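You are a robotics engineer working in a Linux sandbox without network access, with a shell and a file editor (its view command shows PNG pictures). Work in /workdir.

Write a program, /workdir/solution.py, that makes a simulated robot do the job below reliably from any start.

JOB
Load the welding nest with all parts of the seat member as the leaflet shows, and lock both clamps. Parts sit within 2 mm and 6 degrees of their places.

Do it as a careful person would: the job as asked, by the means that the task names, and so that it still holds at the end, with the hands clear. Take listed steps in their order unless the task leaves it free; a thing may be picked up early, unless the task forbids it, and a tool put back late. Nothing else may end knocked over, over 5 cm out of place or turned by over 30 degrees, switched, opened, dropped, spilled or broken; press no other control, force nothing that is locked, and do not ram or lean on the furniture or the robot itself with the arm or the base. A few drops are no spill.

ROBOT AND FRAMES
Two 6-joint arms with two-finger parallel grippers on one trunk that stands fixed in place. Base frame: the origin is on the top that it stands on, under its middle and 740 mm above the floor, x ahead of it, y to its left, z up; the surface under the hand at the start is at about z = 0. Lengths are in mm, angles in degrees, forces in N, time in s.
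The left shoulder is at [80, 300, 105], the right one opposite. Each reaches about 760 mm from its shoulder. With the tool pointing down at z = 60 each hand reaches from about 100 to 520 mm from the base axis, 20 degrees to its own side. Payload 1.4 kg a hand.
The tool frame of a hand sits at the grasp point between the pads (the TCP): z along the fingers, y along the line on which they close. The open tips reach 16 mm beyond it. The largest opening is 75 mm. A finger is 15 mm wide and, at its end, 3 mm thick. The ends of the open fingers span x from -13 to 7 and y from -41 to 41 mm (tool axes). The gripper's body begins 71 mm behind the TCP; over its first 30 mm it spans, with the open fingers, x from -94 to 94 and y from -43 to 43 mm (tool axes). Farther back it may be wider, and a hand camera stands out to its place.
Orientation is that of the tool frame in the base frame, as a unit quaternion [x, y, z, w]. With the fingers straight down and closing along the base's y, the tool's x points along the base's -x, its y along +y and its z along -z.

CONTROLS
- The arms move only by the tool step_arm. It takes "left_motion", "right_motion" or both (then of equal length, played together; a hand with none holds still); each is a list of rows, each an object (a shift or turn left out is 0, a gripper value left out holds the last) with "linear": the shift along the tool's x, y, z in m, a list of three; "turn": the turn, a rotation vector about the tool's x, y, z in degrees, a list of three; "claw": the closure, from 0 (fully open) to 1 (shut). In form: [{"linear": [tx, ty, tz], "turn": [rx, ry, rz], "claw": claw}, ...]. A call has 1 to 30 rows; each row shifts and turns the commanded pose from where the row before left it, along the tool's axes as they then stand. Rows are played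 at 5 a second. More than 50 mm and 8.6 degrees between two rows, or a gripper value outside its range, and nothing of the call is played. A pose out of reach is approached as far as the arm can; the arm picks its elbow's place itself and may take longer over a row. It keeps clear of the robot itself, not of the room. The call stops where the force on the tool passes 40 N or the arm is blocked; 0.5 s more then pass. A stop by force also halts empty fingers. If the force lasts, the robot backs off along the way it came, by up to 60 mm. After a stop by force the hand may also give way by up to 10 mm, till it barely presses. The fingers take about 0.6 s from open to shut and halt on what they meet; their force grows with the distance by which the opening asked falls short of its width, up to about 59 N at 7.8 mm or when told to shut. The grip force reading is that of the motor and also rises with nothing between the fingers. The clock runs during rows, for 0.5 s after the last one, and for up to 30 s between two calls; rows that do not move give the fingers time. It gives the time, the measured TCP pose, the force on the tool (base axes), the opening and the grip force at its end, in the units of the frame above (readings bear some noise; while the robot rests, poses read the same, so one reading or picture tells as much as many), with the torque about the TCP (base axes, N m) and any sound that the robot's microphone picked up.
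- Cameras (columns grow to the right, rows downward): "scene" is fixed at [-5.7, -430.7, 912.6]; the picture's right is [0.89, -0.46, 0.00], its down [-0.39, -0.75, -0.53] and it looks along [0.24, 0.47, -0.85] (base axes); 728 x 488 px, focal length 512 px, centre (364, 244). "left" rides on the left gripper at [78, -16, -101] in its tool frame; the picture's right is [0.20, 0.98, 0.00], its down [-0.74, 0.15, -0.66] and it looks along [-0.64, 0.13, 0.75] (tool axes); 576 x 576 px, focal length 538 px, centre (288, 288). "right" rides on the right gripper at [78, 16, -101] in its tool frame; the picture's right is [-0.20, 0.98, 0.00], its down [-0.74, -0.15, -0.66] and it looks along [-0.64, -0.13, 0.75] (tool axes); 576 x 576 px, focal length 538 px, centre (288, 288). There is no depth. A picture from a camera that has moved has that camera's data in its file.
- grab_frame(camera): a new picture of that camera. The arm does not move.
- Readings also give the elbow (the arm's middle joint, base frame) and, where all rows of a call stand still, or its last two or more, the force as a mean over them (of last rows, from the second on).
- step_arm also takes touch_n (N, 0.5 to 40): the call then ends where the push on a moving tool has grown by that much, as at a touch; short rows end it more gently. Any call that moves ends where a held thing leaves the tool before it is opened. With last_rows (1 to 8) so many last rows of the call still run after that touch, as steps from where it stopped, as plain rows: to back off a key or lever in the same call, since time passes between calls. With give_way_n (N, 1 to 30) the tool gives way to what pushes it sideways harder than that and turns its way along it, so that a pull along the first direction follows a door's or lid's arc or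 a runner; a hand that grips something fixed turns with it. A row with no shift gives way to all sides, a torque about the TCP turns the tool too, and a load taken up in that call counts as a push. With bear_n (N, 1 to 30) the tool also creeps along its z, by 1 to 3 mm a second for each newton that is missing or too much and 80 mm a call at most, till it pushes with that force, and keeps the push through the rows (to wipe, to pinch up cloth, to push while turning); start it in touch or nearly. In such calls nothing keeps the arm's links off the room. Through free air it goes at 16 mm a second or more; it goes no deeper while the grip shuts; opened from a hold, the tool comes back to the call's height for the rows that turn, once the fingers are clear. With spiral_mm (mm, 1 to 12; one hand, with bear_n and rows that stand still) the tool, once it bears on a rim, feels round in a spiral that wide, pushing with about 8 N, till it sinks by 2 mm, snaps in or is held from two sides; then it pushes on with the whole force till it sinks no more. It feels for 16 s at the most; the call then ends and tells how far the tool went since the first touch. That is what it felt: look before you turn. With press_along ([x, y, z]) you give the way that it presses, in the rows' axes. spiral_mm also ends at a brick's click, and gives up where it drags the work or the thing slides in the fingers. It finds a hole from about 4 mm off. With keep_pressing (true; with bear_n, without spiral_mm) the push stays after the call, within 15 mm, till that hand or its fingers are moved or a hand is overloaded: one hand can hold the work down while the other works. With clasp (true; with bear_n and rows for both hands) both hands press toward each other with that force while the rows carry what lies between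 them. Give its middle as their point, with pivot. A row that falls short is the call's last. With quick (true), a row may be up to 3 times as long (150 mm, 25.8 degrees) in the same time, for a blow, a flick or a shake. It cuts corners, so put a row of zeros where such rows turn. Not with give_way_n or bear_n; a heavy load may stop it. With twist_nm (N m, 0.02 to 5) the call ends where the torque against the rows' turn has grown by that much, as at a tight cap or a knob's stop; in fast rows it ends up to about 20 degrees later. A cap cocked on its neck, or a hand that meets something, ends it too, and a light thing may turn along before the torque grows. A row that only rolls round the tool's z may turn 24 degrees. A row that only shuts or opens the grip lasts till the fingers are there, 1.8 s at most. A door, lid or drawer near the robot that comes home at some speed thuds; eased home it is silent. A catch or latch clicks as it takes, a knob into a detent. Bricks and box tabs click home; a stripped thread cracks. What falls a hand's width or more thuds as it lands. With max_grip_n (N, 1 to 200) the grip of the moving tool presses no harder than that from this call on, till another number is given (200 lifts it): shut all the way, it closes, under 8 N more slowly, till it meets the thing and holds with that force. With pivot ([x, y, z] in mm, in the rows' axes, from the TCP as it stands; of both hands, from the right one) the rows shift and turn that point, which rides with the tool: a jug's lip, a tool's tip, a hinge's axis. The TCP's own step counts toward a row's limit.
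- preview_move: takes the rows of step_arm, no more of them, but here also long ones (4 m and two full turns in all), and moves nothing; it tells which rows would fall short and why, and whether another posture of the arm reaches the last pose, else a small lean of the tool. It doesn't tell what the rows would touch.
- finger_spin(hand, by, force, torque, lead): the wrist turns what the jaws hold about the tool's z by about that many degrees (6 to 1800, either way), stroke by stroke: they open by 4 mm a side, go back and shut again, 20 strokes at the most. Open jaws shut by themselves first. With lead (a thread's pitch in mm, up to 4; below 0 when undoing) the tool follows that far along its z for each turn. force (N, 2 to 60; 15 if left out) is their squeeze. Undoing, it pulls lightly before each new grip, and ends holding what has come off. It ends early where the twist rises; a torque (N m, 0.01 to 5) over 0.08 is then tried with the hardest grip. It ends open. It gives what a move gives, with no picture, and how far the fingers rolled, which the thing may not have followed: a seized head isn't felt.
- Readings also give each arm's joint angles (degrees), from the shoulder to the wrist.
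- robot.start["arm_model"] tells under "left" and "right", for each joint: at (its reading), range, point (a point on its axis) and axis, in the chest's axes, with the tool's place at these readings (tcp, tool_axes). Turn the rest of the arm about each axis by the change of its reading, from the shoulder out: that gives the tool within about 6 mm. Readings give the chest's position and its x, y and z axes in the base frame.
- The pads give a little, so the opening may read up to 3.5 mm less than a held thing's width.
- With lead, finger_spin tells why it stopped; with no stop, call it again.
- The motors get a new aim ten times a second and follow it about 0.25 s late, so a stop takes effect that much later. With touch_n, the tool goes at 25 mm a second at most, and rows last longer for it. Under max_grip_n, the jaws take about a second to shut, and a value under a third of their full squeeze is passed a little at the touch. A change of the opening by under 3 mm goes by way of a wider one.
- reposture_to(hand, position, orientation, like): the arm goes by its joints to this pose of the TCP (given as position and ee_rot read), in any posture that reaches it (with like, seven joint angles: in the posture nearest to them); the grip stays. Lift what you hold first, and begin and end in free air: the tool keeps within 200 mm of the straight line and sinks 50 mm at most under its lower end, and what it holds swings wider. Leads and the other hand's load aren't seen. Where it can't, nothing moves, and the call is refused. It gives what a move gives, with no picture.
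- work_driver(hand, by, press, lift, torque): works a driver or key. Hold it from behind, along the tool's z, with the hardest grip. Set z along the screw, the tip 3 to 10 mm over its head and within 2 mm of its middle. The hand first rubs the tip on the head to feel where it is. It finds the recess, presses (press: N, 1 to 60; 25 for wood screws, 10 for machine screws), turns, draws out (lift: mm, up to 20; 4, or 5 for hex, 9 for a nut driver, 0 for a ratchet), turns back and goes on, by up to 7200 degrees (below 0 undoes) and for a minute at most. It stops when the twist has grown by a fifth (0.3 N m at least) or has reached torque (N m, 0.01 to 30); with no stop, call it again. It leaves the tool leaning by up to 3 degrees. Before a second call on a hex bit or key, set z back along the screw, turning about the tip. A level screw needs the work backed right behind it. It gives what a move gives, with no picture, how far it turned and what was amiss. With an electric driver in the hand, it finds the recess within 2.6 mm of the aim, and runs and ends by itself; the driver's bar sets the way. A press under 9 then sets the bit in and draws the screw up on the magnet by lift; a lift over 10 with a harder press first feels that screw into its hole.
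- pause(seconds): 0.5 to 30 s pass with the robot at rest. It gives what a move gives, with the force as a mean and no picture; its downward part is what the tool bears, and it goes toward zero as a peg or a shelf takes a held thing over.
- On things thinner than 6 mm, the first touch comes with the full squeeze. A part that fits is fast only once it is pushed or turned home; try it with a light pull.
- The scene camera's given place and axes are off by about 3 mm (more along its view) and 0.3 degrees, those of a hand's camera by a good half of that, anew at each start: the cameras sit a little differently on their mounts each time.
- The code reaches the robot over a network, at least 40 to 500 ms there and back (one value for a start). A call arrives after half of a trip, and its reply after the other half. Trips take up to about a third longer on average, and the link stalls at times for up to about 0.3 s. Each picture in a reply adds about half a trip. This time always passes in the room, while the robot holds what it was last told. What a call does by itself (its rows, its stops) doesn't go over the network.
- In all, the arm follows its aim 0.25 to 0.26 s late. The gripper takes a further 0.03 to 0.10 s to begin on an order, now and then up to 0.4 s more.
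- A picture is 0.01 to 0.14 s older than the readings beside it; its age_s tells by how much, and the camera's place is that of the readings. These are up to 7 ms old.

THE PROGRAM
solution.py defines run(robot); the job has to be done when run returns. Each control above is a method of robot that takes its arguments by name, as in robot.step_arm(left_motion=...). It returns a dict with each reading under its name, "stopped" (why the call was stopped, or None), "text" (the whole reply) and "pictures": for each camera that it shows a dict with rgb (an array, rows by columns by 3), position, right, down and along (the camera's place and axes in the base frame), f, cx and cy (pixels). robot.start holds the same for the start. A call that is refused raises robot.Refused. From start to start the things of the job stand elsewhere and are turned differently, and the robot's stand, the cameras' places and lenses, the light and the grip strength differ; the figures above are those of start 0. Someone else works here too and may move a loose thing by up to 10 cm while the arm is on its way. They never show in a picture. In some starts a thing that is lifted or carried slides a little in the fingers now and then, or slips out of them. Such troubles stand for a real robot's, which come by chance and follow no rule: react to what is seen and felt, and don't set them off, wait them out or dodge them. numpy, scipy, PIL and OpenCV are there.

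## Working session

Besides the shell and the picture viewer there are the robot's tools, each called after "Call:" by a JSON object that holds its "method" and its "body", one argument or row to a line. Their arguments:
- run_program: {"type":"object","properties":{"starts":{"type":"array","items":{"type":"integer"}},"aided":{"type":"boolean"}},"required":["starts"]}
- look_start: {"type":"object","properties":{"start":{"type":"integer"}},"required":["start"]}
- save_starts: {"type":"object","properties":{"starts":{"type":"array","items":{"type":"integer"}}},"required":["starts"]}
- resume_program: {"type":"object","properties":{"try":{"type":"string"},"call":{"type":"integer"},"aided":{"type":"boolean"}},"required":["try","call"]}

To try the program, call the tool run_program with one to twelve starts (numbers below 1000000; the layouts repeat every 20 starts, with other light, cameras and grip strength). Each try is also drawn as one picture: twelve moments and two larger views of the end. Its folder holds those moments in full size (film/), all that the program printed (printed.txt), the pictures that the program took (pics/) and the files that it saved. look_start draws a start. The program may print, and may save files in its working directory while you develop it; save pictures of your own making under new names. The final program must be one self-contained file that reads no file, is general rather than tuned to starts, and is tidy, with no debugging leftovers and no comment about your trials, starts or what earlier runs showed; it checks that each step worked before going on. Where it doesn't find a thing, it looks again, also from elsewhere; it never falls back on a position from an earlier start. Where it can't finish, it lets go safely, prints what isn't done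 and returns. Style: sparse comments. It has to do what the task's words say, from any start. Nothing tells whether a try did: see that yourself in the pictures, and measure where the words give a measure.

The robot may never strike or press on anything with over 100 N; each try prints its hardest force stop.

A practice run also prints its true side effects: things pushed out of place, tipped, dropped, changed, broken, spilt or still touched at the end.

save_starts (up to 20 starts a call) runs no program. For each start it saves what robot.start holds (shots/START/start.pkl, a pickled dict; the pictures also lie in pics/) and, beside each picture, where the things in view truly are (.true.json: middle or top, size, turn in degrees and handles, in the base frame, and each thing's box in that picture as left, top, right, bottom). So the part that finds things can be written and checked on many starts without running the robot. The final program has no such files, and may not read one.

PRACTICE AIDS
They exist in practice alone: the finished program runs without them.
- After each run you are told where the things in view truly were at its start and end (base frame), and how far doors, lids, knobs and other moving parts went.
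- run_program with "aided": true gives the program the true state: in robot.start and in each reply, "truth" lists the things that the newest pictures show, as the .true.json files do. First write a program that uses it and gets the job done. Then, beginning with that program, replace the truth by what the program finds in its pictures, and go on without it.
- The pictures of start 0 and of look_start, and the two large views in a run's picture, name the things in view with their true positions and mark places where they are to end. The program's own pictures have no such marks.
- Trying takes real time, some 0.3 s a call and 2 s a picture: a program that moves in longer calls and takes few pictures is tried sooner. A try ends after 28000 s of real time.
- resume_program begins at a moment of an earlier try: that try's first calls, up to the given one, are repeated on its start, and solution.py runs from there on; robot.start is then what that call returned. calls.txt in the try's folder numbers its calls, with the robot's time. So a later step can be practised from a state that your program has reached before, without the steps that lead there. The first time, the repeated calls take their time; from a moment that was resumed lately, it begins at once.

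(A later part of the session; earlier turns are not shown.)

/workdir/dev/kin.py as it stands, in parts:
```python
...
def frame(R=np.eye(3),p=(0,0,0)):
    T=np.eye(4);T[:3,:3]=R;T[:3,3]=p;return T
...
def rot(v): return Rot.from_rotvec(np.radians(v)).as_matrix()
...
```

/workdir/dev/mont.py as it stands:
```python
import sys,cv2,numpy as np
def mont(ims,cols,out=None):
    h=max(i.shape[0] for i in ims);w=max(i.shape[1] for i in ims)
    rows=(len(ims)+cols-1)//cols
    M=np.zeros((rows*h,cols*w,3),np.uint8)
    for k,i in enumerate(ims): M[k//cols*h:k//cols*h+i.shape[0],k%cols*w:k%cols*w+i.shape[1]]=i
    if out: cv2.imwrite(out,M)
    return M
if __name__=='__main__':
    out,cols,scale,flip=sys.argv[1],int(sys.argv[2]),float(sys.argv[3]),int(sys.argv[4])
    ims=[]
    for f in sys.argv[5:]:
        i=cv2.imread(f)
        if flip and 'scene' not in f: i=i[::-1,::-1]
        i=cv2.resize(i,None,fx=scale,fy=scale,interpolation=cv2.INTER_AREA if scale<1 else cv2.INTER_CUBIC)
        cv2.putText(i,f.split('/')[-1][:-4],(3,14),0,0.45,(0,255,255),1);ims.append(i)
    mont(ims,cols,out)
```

View /workdir/tmp/m.png

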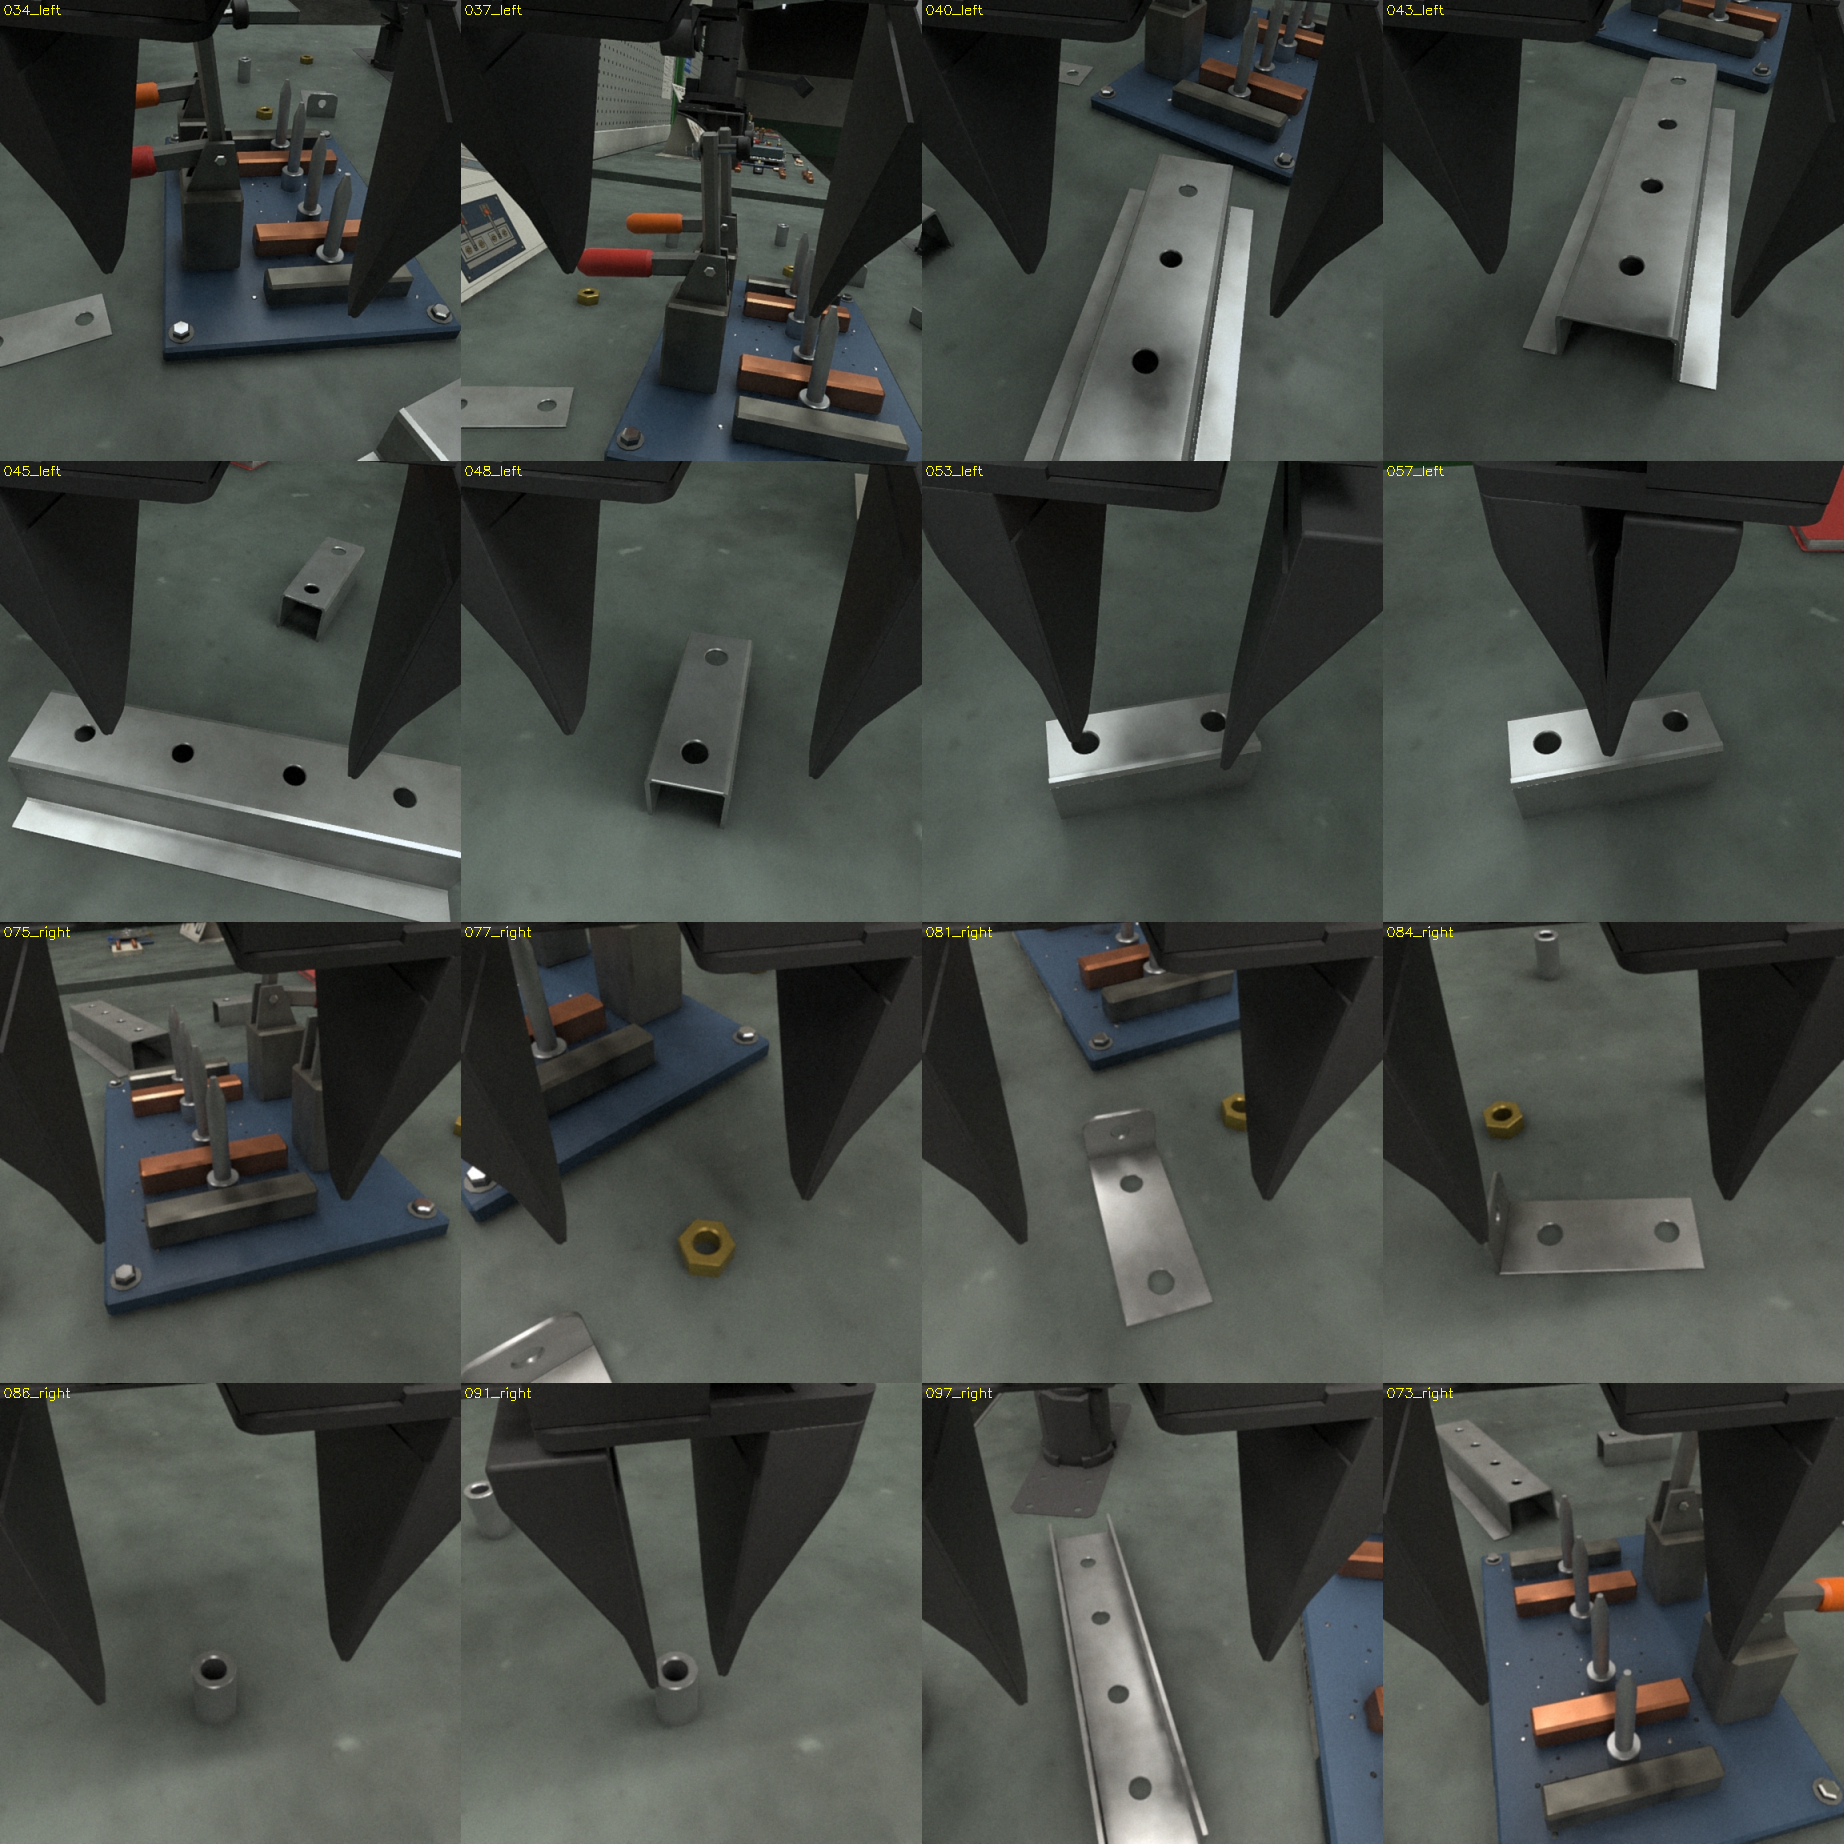

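```bash
cd /workdir; cat > dev/ba0.py <<'EOF'
import sys,pickle; sys.path.insert(0,'/workdir/dev')
from kin import *
from scipy.optimize import least_squares
log=pickle.load(open('runs/005_start0/log.pkl','rb'))
# montage coords; p0..p3 from +y to -y
O={2:dict(p1=(256,298),p2=(387,320),p3=(517,342),bFL=(33,461),cFL=(6,480),c0=(162,365),c1=(258,381),c2=(368,402),c3=(477,422),red=(276,121)),
3:dict(p1=(862,131),p2=(1000,144),bFL=(625,322),cFL=(598,343),c0=(760,239),c1=(862,252),c2=(978,267)),
5:dict(p1=(240,800),p2=(342,839),bFL=(51,900),bBL=(215,769),bFR=(470,1130),bBR=(552,892),cFL=(32,911),c0=(173,851),c1=(245,887),c2=(333,927),red=(338,678),sp2=(481,628)),
6:dict(p0=(717,936),p1=(832,880),p2=(938,829),p3=(1022,790),bBL=(607,924),bBR=(954,771),bFR=(1131,917),c0=(745,1010),c1=(840,959),c2=(930,912),c3=(1003,871),org=(823,683),sp2=(912,594),cBL=(590,927)),
7:dict(p0=(1334,1082),p1=(1381,946),p2=(1418,843),p3=(1443,772),bFR=(1548,830),c1=(1393,1019),c2=(1423,923),c3=(1444,852),c0=(1357,1135)),
8:dict(p1=(191,1569),p2=(248,1409),p3=(283,1312),bFR=(413,1392),c1=(213,1650),c2=(255,1516),c3=(283,1420),cFR=(431,1390)),
9:dict(p0=(851,1341),p1=(881,1262),p2=(906,1200),bBL=(598,1503),bFL=(971,1583),bFR=(1007,1250),cFL=(994,1616),c0=(850,1449),cFR=(1021,1251)),
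10:dict(p0=(1558,1375),bBL=(1296,1526),bFL=(1673,1608),cBL=(1265,1548),cFL=(1701,1641),pivL=(1403,1331),c0=(1535,1495),org=(1333,1288))}
O[11]={k:(u/.8,v/.8) for k,(u,v) in dict(bBL=(180,328),bFL=(441,311),pivL=(220,160),p0=(347,174),p1=(320,136),p2=(302,103),p3=(287,79),cBL=(164,352)).items()}
O[12]={k:((u-461)/.8,v/.8) for k,(u,v) in dict(bBL=(630,435),pivL=(709,271),red=(586,262),org=(633,222),c0=(815,398),topL=(713,132)).items()}
names=sorted({k for o in O.values() for k in o}-{'topL'});views=list(O)
def cam(p): return frame(np.c_[p['right'],p['down'],p['along']],p['position'])
def unpack(x):
    P=dict(zip(names,x[:3*len(names)].reshape(-1,3)));D=x[3*len(names):].reshape(-1,6);return P,D
def res(x):
    P,D=unpack(x);r=[]
    for i,d in zip(views,D):
        C=cam(log[i][1]);tcp=np.array(log[i][2]['left_position']);R=rot(d[3:])@C[:3,:3];c=tcp+d[:3]+rot(d[3:])@(C[:3,3]-tcp)
        for k,(u,v) in O[i].items():
            q=R.T@(P[k]-c);r+=[288+538.2*q[0]/q[2]-(575.5-u%576),288+538.2*q[1]/q[2]-(575.5-v%576)]
        r+=list(d[:3]/20)+list(d[3:]/20)
    r+=[(P['bFL'][2]-P[k][2])*10 for k in('bFR','bBL','bBR')]+[(P['bFL'][0]-P['bFR'][0])*10,(P['pivL'][0]-387)*10,(P['pivL'][2]-93)*10,(P['p0'][1]+P['p1'][1]-308)*10,(P['p2'][1]+P['p3'][1]-92)*10]
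    return np.array(r)
x=np.r_[np.tile([330,100,30.],len(names)),np.zeros(6*len(views))]
for j,k in enumerate(names):
    A=np.zeros((3,3));b=np.zeros(3)
    for i in views:
        if k in O[i]:
            u,v=O[i][k];C=cam(log[i][1]);d=C[:3,:3]@[287.5-u%576,287.5-v%576,538.2];d/=np.linalg.norm(d);M=np.eye(3)-np.outer(d,d);A+=M;b+=M@C[:3,3]
    x[3*j:3*j+3]=np.linalg.solve(A,b)
s=least_squares(res,x,loss='soft_l1');P,D=unpack(s.x)
print(np.std(s.fun))
for k in P: print(k,P[k])
for i,d in zip(views,D): print(i,d,log[i][2]['left_joint angles'])
EOF
python3 dev/ba0.py
```

```text
Traceback (most recent call last):
  File "/workdir/dev/ba0.py", line 36, in <module>
    s=least_squares(res,x,loss='soft_l1');P,D=unpack(s.x)
  File "/workdir/dev/ba0.py", line 25, in res
    q=R.T@(P[k]-c);r+=[288+538.2*q[0]/q[2]-(575.5-u%576),288+538.2*q[1]/q[2]-(575.5-v%576)]
           ~^^^
KeyError: 'topL'
```

```bash
cd /workdir; sed -i 's/,topL=(713,132)//' dev/ba0.py; python3 dev/ba0.py
```

```text
0.49789285597212307
bBL [414.22 224.91  16.5 ]
bBR [412.03 -22.26  16.5 ]
bFL [256.28 224.31  16.5 ]
bFR [256.28 -21.8   16.5 ]
c0 [315.1  180.56  28.31]
c1 [315.29 128.6   26.55]
c2 [315.09  72.72  25.56]
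c3 [315.23  20.13  25.55]
cBL [423.75 234.98   9.76]
cFL [246.28 233.28  11.68]
cFR [246.62 -28.15  13.68]
org [473.49  45.05  79.5 ]
p0 [315.34 180.06  88.16]
p1 [315.78 127.94  87.66]
p2 [315.64  71.9   87.35]
p3 [315.9   20.1   86.69]
pivL [387.   167.25  93.  ]
red [471.38 154.06  82.21]
sp2 [376.51  46.32 165.83]
2 [ 1.11  1.81 -4.68  1.48  0.36  0.89] [41.7, 5.2, 0.0, 89.7, 81.9, 91.1, 41.0]
3 [ 0.14  4.9  -6.87  1.95 -0.89  0.55] [52.0, -4.3, 0.0, 113.4, 66.3, 96.6, 51.4]
5 [ 1.37  2.83 -6.78  1.87 -0.21  0.55] [52.6, 8.4, 0.0, 87.0, 82.7, 94.0, 71.5]
6 [-0.8   1.65 -3.2   1.58  0.16  0.5 ] [39.7, 2.0, 0.0, 93.4, 82.6, 90.9, -4.5]
7 [-1.09  1.15 -1.4   2.    0.71  0.85] [39.5, 4.0, 0.0, 91.3, 82.6, 89.1, -49.9]
8 [-0.25  3.76 -3.68  1.72  0.74  0.95] [45.2, 14.0, 0.0, 91.3, 74.8, 89.3, -45.1]
9 [-2.    1.05 -2.04  0.65  0.37  0.63] [22.0, -2.2, 0.0, 110.3, 73.0, 89.7, -67.3]
10 [-3.87 -2.05  0.09  1.12  0.21  1.61] [-3.8, 3.7, 0.0, 106.2, 71.7, 66.5, -93.4]
11 [-3.04  1.06 -0.9   0.18  0.11  1.44] [3.8, 13.6, 0.0, 86.8, 81.5, 79.3, -105.4]
12 [-5.79 -3.29  1.91  1.58 -0.73  1.9 ] [-8.3, 13.5, 0.0, 85.4, 86.3, 56.8, -101.3]
```

```bash
cd /workdir/runs/005_start0/pics; python3 - <<'EOF'
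import cv2,numpy as np
def g(f,x0,y0,w,h,s):
    i=cv2.imread(f)[::-1,::-1][y0:y0+h,x0:x0+w]
    i=(255*(i/255.)**0.65).astype(np.uint8)
    return cv2.resize(i,None,fx=s,fy=s,interpolation=cv2.INTER_CUBIC)
a=g('037_left.png',130,140,300,300,3);b=g('034_left.png',170,120,300,300,3)
c=g('030_left.png',140,180,300,300,3);d=g('023_left.png',200,0,300,300,3)
cv2.imwrite('/workdir/tmp/m.png',np.vstack([np.hstack([a,b]),np.hstack([c,d])]))
EOF
python3 -c "import torch" ; python3 -c "import numba"; python3 -c "import matplotlib; print('mpl')"; which gcc
```

```text
Traceback (most recent call last):
  File "<string>", line 1, in <module>
    import torch
ModuleNotFoundError: No module named 'torch'
Traceback (most recent call last):
  File "<string>", line 1, in <module>
    import numba
ModuleNotFoundError: No module named 'numba'
Traceback (most recent call last):
  File "<string>", line 1, in <module>
    import matplotlib; print('mpl')
    ^^^^^^^^^^^^^^^^^
ModuleNotFoundError: No module named 'matplotlib'
which: no gcc in (/usr/local/sbin:/usr/local/bin:/usr/sbin:/usr/bin:/sbin:/bin)
```

View /workdir/tmp/m.png

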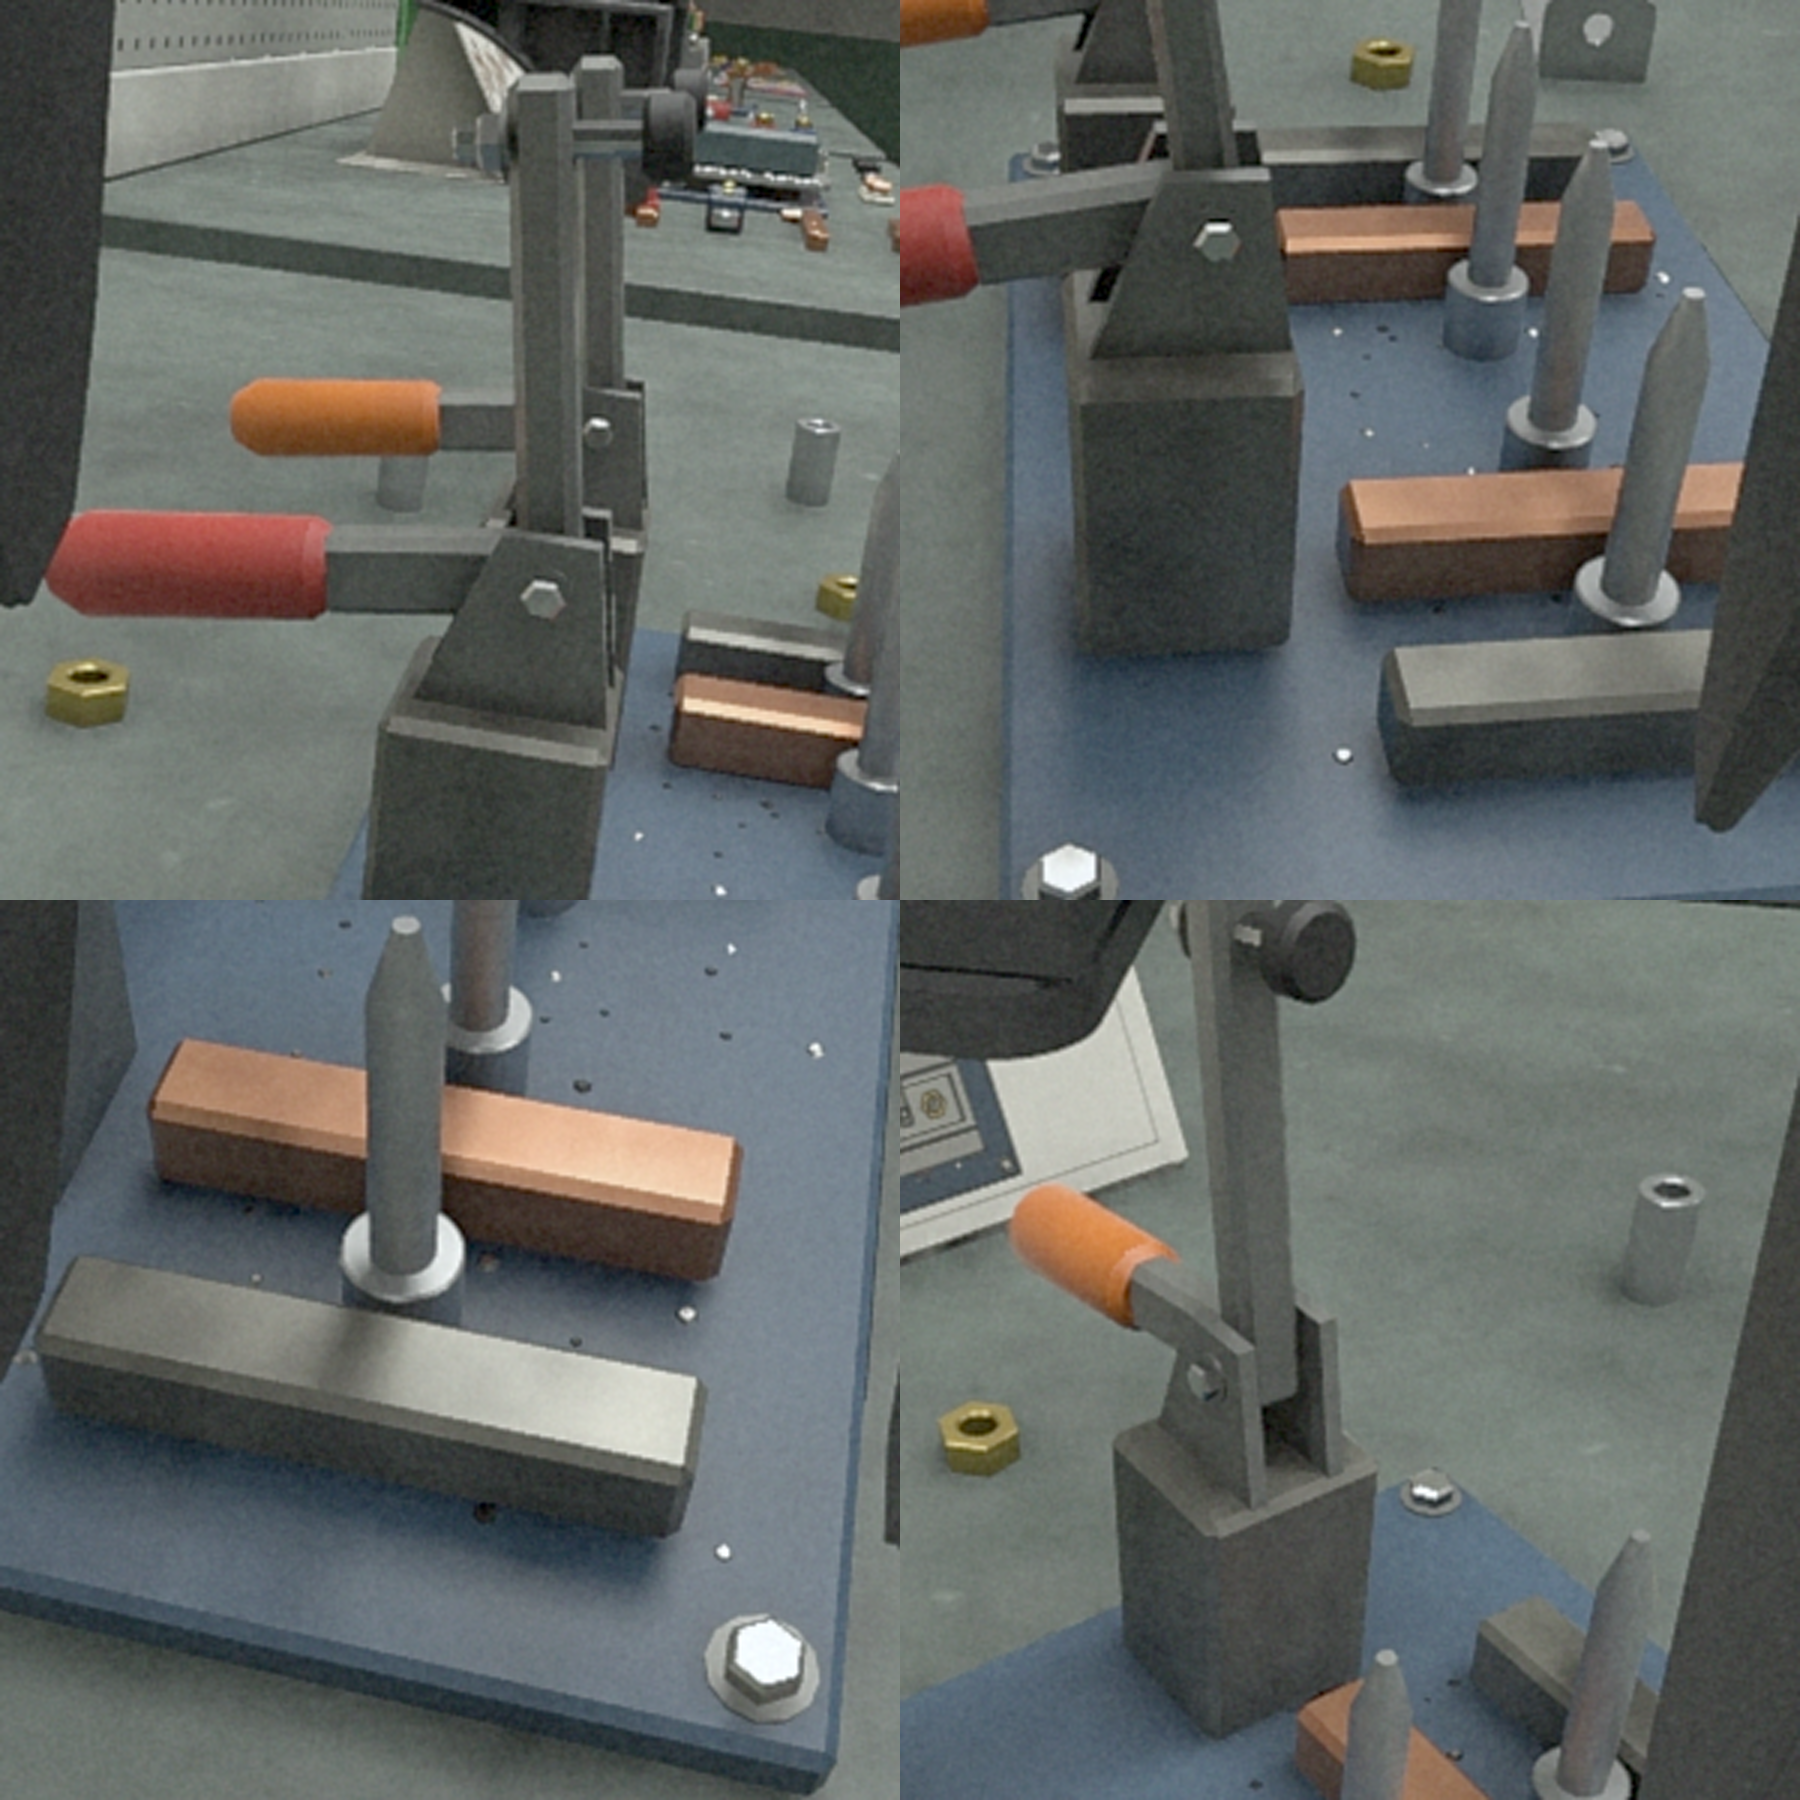

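```bash
cd /workdir; mkdir -p src; cat > src/a_geom.py <<'EOF'
"""Load the seat member into the welding nest and lock both clamps.

Lengths are in mm and angles in degrees; poses are 4 x 4 matrices.
"""
import itertools
import math

import cv2
import numpy as np
from scipy import ndimage
from scipy.spatial import ConvexHull
from scipy.spatial.transform import Rotation

cv2.setNumThreads(1)


# ---------------------------------------------------------------- geometry

def rx(a):
    c, s = math.cos(math.radians(a)), math.sin(math.radians(a))
    return np.array([[1, 0, 0], [0, c, -s], [0, s, c]])


def ry(a):
    c, s = math.cos(math.radians(a)), math.sin(math.radians(a))
    return np.array([[c, 0, s], [0, 1, 0], [-s, 0, c]])


def rz(a):
    c, s = math.cos(math.radians(a)), math.sin(math.radians(a))
    return np.array([[c, -s, 0], [s, c, 0], [0, 0, 1]])


def rot(v):
    return Rotation.from_rotvec(np.radians(v)).as_matrix()


def rotvec(R):
    return np.degrees(Rotation.from_matrix(R).as_rotvec())


def frame(R=None, p=(0, 0, 0)):
    T = np.eye(4)
    if R is not None:
        T[:3, :3] = R
    T[:3, 3] = p
    return T


def shift(x, y, z):
    return frame(p=(x, y, z))


def inv(T):
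    return frame(T[:3, :3].T, -T[:3, :3].T @ T[:3, 3])


def apply(T, points):
    return np.asarray(points, float) @ T[:3, :3].T + T[:3, 3]


def nudge(T, d):
    return T @ frame(rot(d[3:]), d[:3])


def gap(A, B):
    """The shift and turn, in A's axes, that take A to B."""
    D = inv(A) @ B
    return np.r_[D[:3, 3], rotvec(D[:3, :3])]


def yaw_of(T):
    return math.degrees(math.atan2(T[1, 0], T[0, 0]))


def wrap(a, period=360):
    return (a + period / 2) % period - period / 2


def norm(v, axis=None):
    return np.linalg.norm(v, axis=axis)


def unit(v):
    return v / (np.linalg.norm(v, axis=-1, keepdims=True) + 1e-12)


def box(x, y, z, bevel=0):
    corners = np.array(list(itertools.product(x, y, z)), float)
    inward = bevel * np.sign(corners.mean(0) - corners)
    return np.vstack([corners + inward * (1 - axis) for axis in np.eye(3)]) if bevel else corners


def turned(profile, x=0, y=0, sides=16):
    a = np.arange(sides) * 2 * np.pi / sides
    return np.vstack([np.c_[x + r * np.cos(a), y + r * np.sin(a), np.full(sides, z)] for r, z in profile])


class Solid:
    """A convex piece with its face planes and edges."""

    def __init__(self, points, material, crease=55):
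        hull = ConvexHull(points)
        self.points, self.material = points[hull.vertices], material
        self.planes = hull.equations[np.unique(hull.equations.round(4), axis=0, return_index=True)[1]]
        self.edges = []
        for face, (corners, others) in enumerate(zip(hull.simplices, hull.neighbors)):
            for k, other in enumerate(others):
                n1, n2 = hull.equations[face, :3], hull.equations[other, :3]
                if other > face and n1 @ n2 < 0.9999:
                    sharp = n1 @ n2 < math.cos(math.radians(crease))
                    self.edges.append(np.r_[points[corners[k - 1]], points[corners[k - 2]], n1, n2, sharp])


class Body:
    """Convex solids, and round holes given as (centre, normal, radius)."""

    def __init__(self, solids, holes=()):
        self.solids = solids
        edges = [e for s in solids for e in s.edges]
        for centre, normal, radius in holes:
            side = np.cross(normal, (0, 1, 0))
            a = np.linspace(0, 2 * np.pi, 25)[:, None]
            ring = np.array(centre) + radius * (np.cos(a) * side + np.sin(a) * np.array([0, 1, 0]))
            edges += [np.r_[p, q, normal, normal, 1] for p, q in zip(ring, ring[1:])]
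        self.edges = np.array(edges)
        self.points = np.vstack([s.points for s in solids])
        self.low, self.high = self.points.min(0), self.points.max(0)

    def distance(self, points):
        """A lower bound of each point's distance from the body; negative inside."""
        return np.min([(points @ s.planes[:, :3].T + s.planes[:, 3]).max(1) for s in self.solids], 0)
EOF
cat > src/c_vision.py <<'EOF'
# ---------------------------------------------------------------- fitting models to pictures

def chroma(rgb):
    rgb = np.asarray(rgb, np.float32)
    r, g, b = rgb[..., 0], rgb[..., 1], rgb[..., 2]
    return np.stack([r - g, b - (r + g) / 2], -1) / (r + g + b + 20)[..., None]


class View:
    """A picture with its camera, and the bodies that may hide things in it."""

    def __init__(self, picture, pose=None):
        self.rgb = np.asarray(picture['rgb'], np.float32)
        self.height, self.width = self.rgb.shape[:2]
        self.f, self.centre = picture['f'], np.array([picture['cx'], picture['cy']]) - 0.5
        axes = Rotation.from_matrix(np.c_[picture['right'], picture['down'], picture['along']])
        self.pose = frame(axes.as_matrix(), picture['position']) if pose is None else pose
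        self.blind = np.zeros((self.height, self.width), bool)
        self.cache = {}

    def project(self, points):
        local = (points - self.pose[:3, 3]) @ self.pose[:3, :3]
        return self.f * local[..., :2] / np.maximum(local[..., 2:], 1) + self.centre

    def rays(self, pixels):
        flat = (np.asarray(pixels, float) - self.centre) / self.f
        return flat @ self.pose[:3, :2].T + self.pose[:3, 2]

    def on_plane(self, pixels, z):
        rays = self.rays(pixels)
        return self.pose[:3, 3] + rays * (z - self.pose[2, 3]) / np.minimum(rays[..., 2:], -1e-3)

    def shows(self, pixels, border=4):
        u, v = np.rint(pixels).astype(int).T
        inside = (u >= border) & (v >= border) & (u < self.width - border) & (v < self.height - border)
        return inside & ~self.blind[v.clip(0, self.height - 1), u.clip(0, self.width - 1)]

    def cast(self, pixels, bodies):
        """Depth and material of the first thing on each pixel's ray."""
        depth, material = np.full(len(pixels), 1e5), np.full(len(pixels), TABLE)
        rays = self.rays(pixels)
        u, v = pixels.T
        for body, T in bodies:
            eye, local = apply(inv(T), self.pose[:3, 3]), rays @ T[:3, :3]
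            for solid in body.solids:
                outline = self.project(apply(T, solid.points))
                (u0, v0), (u1, v1) = outline.min(0), outline.max(0)
                near = np.flatnonzero((u >= u0) & (u <= u1) & (v >= v0) & (v <= v1))
                if not len(near):
                    continue
                slope = local[near] @ solid.planes[:, :3].T + 1e-12
                t = -(solid.planes[:, :3] @ eye + solid.planes[:, 3]) / slope
                enter, leave = np.where(slope < 0, t, 0).max(1), np.where(slope > 0, t, 1e6).min(1)
                hit = (enter < leave) & (enter < depth[near]) & (leave > 0)
                depth[near[hit]], material[near[hit]] = enter[hit], solid.material
        return depth, material

    def slopes(self, blur):
        """Steps of brightness and of the two chroma channels along columns and rows."""
        if blur not in self.cache:
            soft = cv2.GaussianBlur(self.rgb, (0, 0), blur)
            layers = np.dstack([np.log(soft.sum(2) + 40), chroma(soft)])
            gain = 2.5 * math.hypot(blur, 1.0) / 8
            both = [cv2.Sobel(layers, cv2.CV_32F, k, 1 - k, scale=gain) for k in (1, 0)]
            self.cache[blur] = np.dstack(both) * ~self.blind[..., None]
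        return self.cache[blur]


class Outline:
    """Points on the edges of a body that a view should show, with the colour step across each."""

    def __init__(self, view, body, T, others=(), spacing=5.0):
        self.view = view
        eye = apply(inv(T), view.pose[:3, 3])
        e = body.edges
        front = [((eye - e[:, :3]) * e[:, k:k + 3]).sum(1) > 0 for k in (6, 9)]
        e = e[(front[0] != front[1]) | (front[0] & (e[:, 12] > 0))]
        a, along = e[:, :3], e[:, 3:6] - e[:, :3]
        sight = a + along / 2 - eye
        length = np.minimum(view.f * norm(np.cross(along, sight), 1) / (sight ** 2).sum(1), 900)
        ends = np.cumsum(length)
        marks = np.arange(spacing / 2, ends[-1], spacing)
        which = np.searchsorted(ends, marks)
        points = a[which] + along[which] * (1 - (ends[which] - marks) / length[which])[:, None]
        ahead = points + 0.1 * unit(along[which])
        pixels = view.project(apply(T, points))
        depth = (apply(T, points) - view.pose[:3, 3]) @ view.pose[:3, 2]
        keep = view.cast(pixels, [(body, T)])[0] > depth - 0.7
        self.possible = max(1, keep.sum())
        keep &= view.shows(pixels) & (depth > 30)
        keep[keep] = view.cast(pixels[keep], others)[0] > depth[keep] - 3
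        points, ahead, pixels, depth = points[keep], ahead[keep], pixels[keep], depth[keep]
        normals = unit(view.project(apply(T, ahead)) - pixels)[:, ::-1] * (1, -1)
        beside = np.vstack([pixels + 1.5 * normals, pixels - 1.5 * normals])
        beyond, materials = (x.reshape(2, -1) for x in view.cast(beside, [(body, T), *others]))
        keep = (beyond.min(0) > depth - 25) & ((materials[0] != materials[1]) | SHEET[materials[0]])
        self.points, self.ahead, self.normals = points[keep], ahead[keep], normals[keep]
        self.materials = materials[:, keep]
        self.step = TINTS[self.materials[0]] - TINTS[self.materials[1]]
        size = norm(self.step, 1)
        self.probe = (self.step / np.maximum(size, 0.03)[:, None] ** 2).astype(np.float32)
        self.coloured = np.interp(size, [0, 0.02, 0.06, 0.1], [0, 0.35, 0.35, 0.9]).astype(np.float32)

    def __len__(self):
        return len(self.points)

    def evidence(self, slopes, normals, pick=slice(None)):
        """How much the slopes (..., points, 6) look like each point's edge, from -1 to 1."""
        across = slopes[..., :3] * normals[:, :1] + slopes[..., 3:] * normals[:, 1:]
        along = slopes[..., 0] * normals[:, 1] - slopes[..., 3] * normals[:, 0]
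        bright = np.maximum(np.abs(across[..., 0]) - np.abs(along), 0) ** 2
        tint = np.clip(1.6 * (across[..., 1] * self.probe[pick, 0] + across[..., 2] * self.probe[pick, 1]), -1, 1)
        return (1 - self.coloured[pick]) * bright / (bright + 0.005) + self.coloured[pick] * tint

    def scores(self, T, moves, blur, most=160):
        view = self.view
        pick = np.linspace(0, len(self) - 1, min(most, len(self))).astype(int)
        M = inv(view.pose) @ T
        turns = (M[:3, :3] @ rot(moves[:, 3:])).astype(np.float32)
        local = turns @ self.points[pick].T.astype(np.float32) + apply(M, moves[:, :3]).astype(np.float32)[..., None]
        scale = np.float32(view.f) / np.maximum(local[:, 2], 1)
        u = (local[:, 0] * scale + np.float32(view.centre[0] + 0.5)).astype(int).clip(0, view.width - 1)
        v = (local[:, 1] * scale + np.float32(view.centre[1] + 0.5)).astype(int).clip(0, view.height - 1)
        slopes = view.slopes(blur).reshape(-1, 6).take(v * view.width + u, 0)
        return self.evidence(slopes, self.normals[pick].astype(np.float32), pick).mean(1)

    def match(self, T, reach):
        """Edges near each point: their offsets and weights, and how a nudge of T moves the point."""
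        view = self.view
        pixels = view.project(apply(T, self.points))
        normals = unit(view.project(apply(T, self.ahead)) - pixels)[:, ::-1] * (1, -1)
        steps = np.arange(-reach, reach + 0.1, 0.5)
        grid = (pixels + steps[:, None, None] * normals).astype(np.float32)
        worth = self.evidence(cv2.remap(view.slopes(1.0), grid, None, cv2.INTER_LINEAR), normals)
        if 'soft' not in view.cache:
            view.cache['soft'] = cv2.GaussianBlur(view.rgb, (0, 0), 0.7) @ OPPONENT
        side = (1.5 * normals[:, ::-1] * (1, -1)).astype(np.float32)
        profile = sum(cv2.remap(view.cache['soft'], grid + k * side, None, cv2.INTER_CUBIC,
                                borderMode=cv2.BORDER_REPLICATE) for k in (-1, 0, 1))
        change = ndimage.gaussian_filter1d(profile, 1.0, 0, order=1, mode='nearest') ** 2
        strength = np.sqrt(change[..., 0] * (1 - self.coloured) ** 2 + change[..., 1:].sum(2))
        before, here, after = strength[:-2], strength[1:-1], strength[2:]
        peak = (here > before) & (here >= after)
        offsets = steps[1:-1, None] + 0.25 * peak * (after - before) / np.maximum(2 * here - before - after, 1e-6)
        weights = peak * np.maximum(worth[1:-1], 0) ** 2 * np.sqrt(here / (strength.max(0) + 1e-6))
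        moved = [view.project(apply(nudge(T, d), self.points)) for d in 0.01 * np.eye(6)]
        return offsets, weights, 100 * ((np.array(moved) - pixels) * normals).sum(2).T


class Fit:
    def __init__(self, pose, score=0.0, share=0.0, count=0, information=np.zeros((6, 6))):
        self.pose, self.score, self.share, self.count, self.information = pose, score, share, count, information


def nearest_edges(offsets, weights, expected, spread):
    odds = weights * np.exp(-0.5 * ((offsets - expected) / spread) ** 2)
    total = odds.sum(0) + 1e-9
    return (odds * offsets).sum(0) / total, total / (total + 0.08)


def polish(view, body, T, centre, stiffness, others=(), spacing=4.0):
    """Pull a nearly right pose onto the edges, against a spring that ties it to centre."""
    for spreads in ((2.5, 2.0, 1.5, 1.2), (1.2, 0.9, 0.7, 0.7, 0.7)):
        outline = Outline(view, body, T, others, spacing)
        if len(outline) < 8:
            return Fit(T)
        offsets, weights, J = outline.match(T, 3 * math.ceil(spreads[0]))
        d, away = np.zeros(6), gap(centre, T)
        for spread in spreads:
            target, trust = nearest_edges(offsets, weights, J @ d, spread)
            weighted = J.T * trust / (0.7 ** 2 * max(1, trust.sum() / 60))
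            information = weighted @ J
            d = np.linalg.solve(information + stiffness, weighted @ target - stiffness @ away)
        T = nudge(T, d)
    score = outline.scores(T, np.zeros((1, 6)), 1.0, 2000)[0]
    return Fit(T, math.sqrt(max(score, 0) * trust.mean()), len(outline) / outline.possible, len(outline), information)


def locate(view, body, T, spread, others=(), spacing=4.0, tries=1500, keep=3):
    """Find a body near pose T; spread is the covariance of T, or six standard deviations."""
    spread = np.asarray(spread, float)
    covariance = (np.diag(spread ** 2) if spread.ndim == 1 else spread) + 1e-6 * np.eye(6)
    root, stiffness = np.linalg.cholesky(covariance), np.linalg.inv(covariance)
    outline = Outline(view, body, T, others, spacing)
    if len(outline) < 8:
        return Fit(T)
    pixels = view.project(apply(T, outline.points))
    flow = np.array([(view.project(apply(nudge(T, 0.01 * d), outline.points)) - pixels).ravel() for d in root.T]) * 100
    gains, ways = np.linalg.eigh(flow @ flow.T / len(outline))
    random = np.random.default_rng(0)
    draws = random.normal(size=(tries, 6)) * random.uniform(0.3, 1.6, (tries, 1))
    size = norm(pixels.std(0))
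    for blur in [b for b in (5.0, 2.5) if b < min(math.sqrt(gains[-1]), size / 4)] + [1.0]:
        jitter = ways * np.minimum(0.6, 1.2 * blur / np.sqrt(np.abs(gains) + 1e-9))
        for _ in range(2):
            value = outline.scores(T, draws @ root.T, blur) - 0.002 * (draws ** 2).sum(1)
            best = distinct(draws[np.argsort(-value)[:200]], ways * np.sqrt(np.abs(gains)), 1.5 * blur, 12)
            draws = np.vstack([best, np.repeat(best, 30, 0) + random.normal(size=(30 * len(best), 6)) @ jitter.T])
    starts = distinct(best, ways * np.sqrt(np.abs(gains)), 3.0, keep)
    fits = [polish(view, body, nudge(T, root @ s), T, stiffness, others, spacing) for s in starts]
    return max(fits, key=lambda f: f.score - 0.002 * gap(T, f.pose) @ stiffness @ gap(T, f.pose))


def distinct(draws, metric, apart, most):
    places, free, kept = draws @ metric, np.ones(len(draws), bool), []
    while free.any() and len(kept) < most:
        kept.append(free.argmax())
        free &= norm(places - places[kept[-1]], 1) > apart
    return draws[kept]
EOF
cat > src/b_models.py <<'EOF'
# ---------------------------------------------------------------- models

TABLE, STEEL, BLUE, COPPER, IRON, YELLOW, RED, ORANGE, BLACK = range(9)
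TINTS = np.array([(-0.032, -0.012), (-0.004, -0.003), (-0.09, 0.16), (0.17, -0.19), (-0.006, -0.015),
                  (0.07, -0.28), (0.38, -0.17), (0.27, -0.34), (0, 0)])
SHEET = np.isin(np.arange(9), (STEEL, YELLOW))
OPPONENT = np.array([(0.33, 1.2, -0.6), (0.34, -1.2, -0.6), (0.33, 0, 1.2)], np.float32)
EOF
cat > dev/lib.py <<'EOF'
import os
os.environ['OPENBLAS_NUM_THREADS']='1'
import glob,pickle,sys,json,time
for _f in sorted(glob.glob('/workdir/src/*.py')): exec(compile(open(_f).read(),_f,'exec'))
np.set_printoptions(precision=2,suppress=True,linewidth=190)
from mont import mont
def draw(view,items,scale=1,others=(),gamma=0.7,spacing=3,flip=True):
    im=(255*(view.rgb/255)**gamma).astype(np.uint8)[...,::-1].copy()
    e=view.blind^ndimage.binary_erosion(view.blind); im[e]=(255,100,0)
    im=cv2.resize(im,None,fx=scale,fy=scale,interpolation=cv2.INTER_CUBIC)
    cols=[(0,255,0),(0,0,255),(255,0,255),(0,255,255),(255,255,0)]
    for k,(b,T) in enumerate(items):
        o=Outline(view,b,T,list(others)+[x for x in items if x[1] is not T],spacing)
        for u,v in (view.project(apply(T,o.points))+0.5)*scale:
            if 0<=u<im.shape[1] and 0<=v<im.shape[0]: im[int(v),int(u)]=cols[k%5]
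    return im[::-1,::-1].copy() if flip and view.width==view.height else im
EOF
cat > dev/nestfit.py <<'EOF'
from lib import *
from scipy.optimize import least_squares
P0=dict(x0=-70,x1=110,py=135,pz=12,pb=1.2,bz=26,bb=2,cx=43,cy0=46,cy1=62,sx=43,sy0=92,sy1=108,pr=5,ptz=75,ptr=1.8,ptop=87.5,p1=28,p2=80,cr=8,cz=26,kx0=60,kx1=98,kw=17,kz=70,kb=2,wx0=-59,wx1=99,wy=124,wr=7.5,wz=13.5)
def nest(p):
    g=type('g',(),p)
    S=[Solid(box((g.x0,g.x1),(-g.py,g.py),(0,g.pz),g.pb),BLUE)]
    for s in(-1,1):
        S+=[Solid(box((-g.cx,g.cx),(s*g.cy0,s*g.cy1),(g.pz,g.bz),g.bb),COPPER),Solid(box((-g.sx,g.sx),(s*g.sy0,s*g.sy1),(g.pz,g.bz),g.bb),IRON),
            Solid(box((g.kx0,g.kx1),(s*54-g.kw,s*54+g.kw),(g.pz,g.kz),g.kb),IRON)]
        for y in(g.p1,g.p2):
            S+=[Solid(turned([(g.pr,20),(g.pr,g.ptz),(g.ptr,g.ptop)],0,s*y),IRON),Solid(turned([(g.cr,g.pz),(g.cr,g.cz)],0,s*y),IRON)]
        for x in(g.wx0,g.wx1): S+=[Solid(turned([(g.wr,g.pz),(g.wr,g.wz)],x,s*g.wy),IRON)]
    return Body(S)
def darkmask(v):
    pass
if __name__=='__main__':
    log=pickle.load(open('runs/005_start0/log.pkl','rb'))
    for h in ('left','right'):
        st=np.array([l[1]['rgb'] for l in log if l[0]==h and l[2][h+'_width']>74]).astype(float)
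        sd=cv2.GaussianBlur(st.mean(3).mean(0),(0,0),1)
        cv2.imwrite(f'tmp/mean_{h}.png',sd*2.5)
        np.save(f'tmp/mask_{h}.npy',ndimage.binary_dilation(sd<(50 if h=='left' else 62),iterations=5))
    ims=[];out=[]
    B=nest(P0)
    for i in [2,3,4,5,6,7,8,9,10,11,12,23,24,25]:
        v=View(log[i][1]);v.blind=np.load(f'tmp/mask_{log[i][0]}.npy')
        t=time.time();f=locate(v,B,shift(315,100,0),[6,6,6,2,2,2],tries=3000);print(i,gap(shift(315,100,0),f.pose),round(f.score,2),f.count,round(time.time()-t,2))
        ims.append(draw(v,[(B,f.pose)]));out.append((i,f.pose))
    mont(ims[:9],3,'tmp/m.png');pickle.dump(out,open('tmp/nestposes.pkl','wb'))
EOF
export PYTHONPATH=/workdir/dev; python3 dev/nestfit.py
```

```text
Traceback (most recent call last):
  File "/workdir/dev/nestfit.py", line 1, in <module>
    from lib import *
  File "/workdir/dev/lib.py", line 4, in <module>
    for _f in sorted(glob.glob('/workdir/src/*.py')): exec(compile(open(_f).read(),_f,'exec'))
                                                      ~~~~^^^^^^^^^^^^^^^^^^^^^^^^^^^^^^^^^^^^
  File "/workdir/src/a_geom.py", line 8, in <module>
    import cv2
ModuleNotFoundError: No module named 'cv2'
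```

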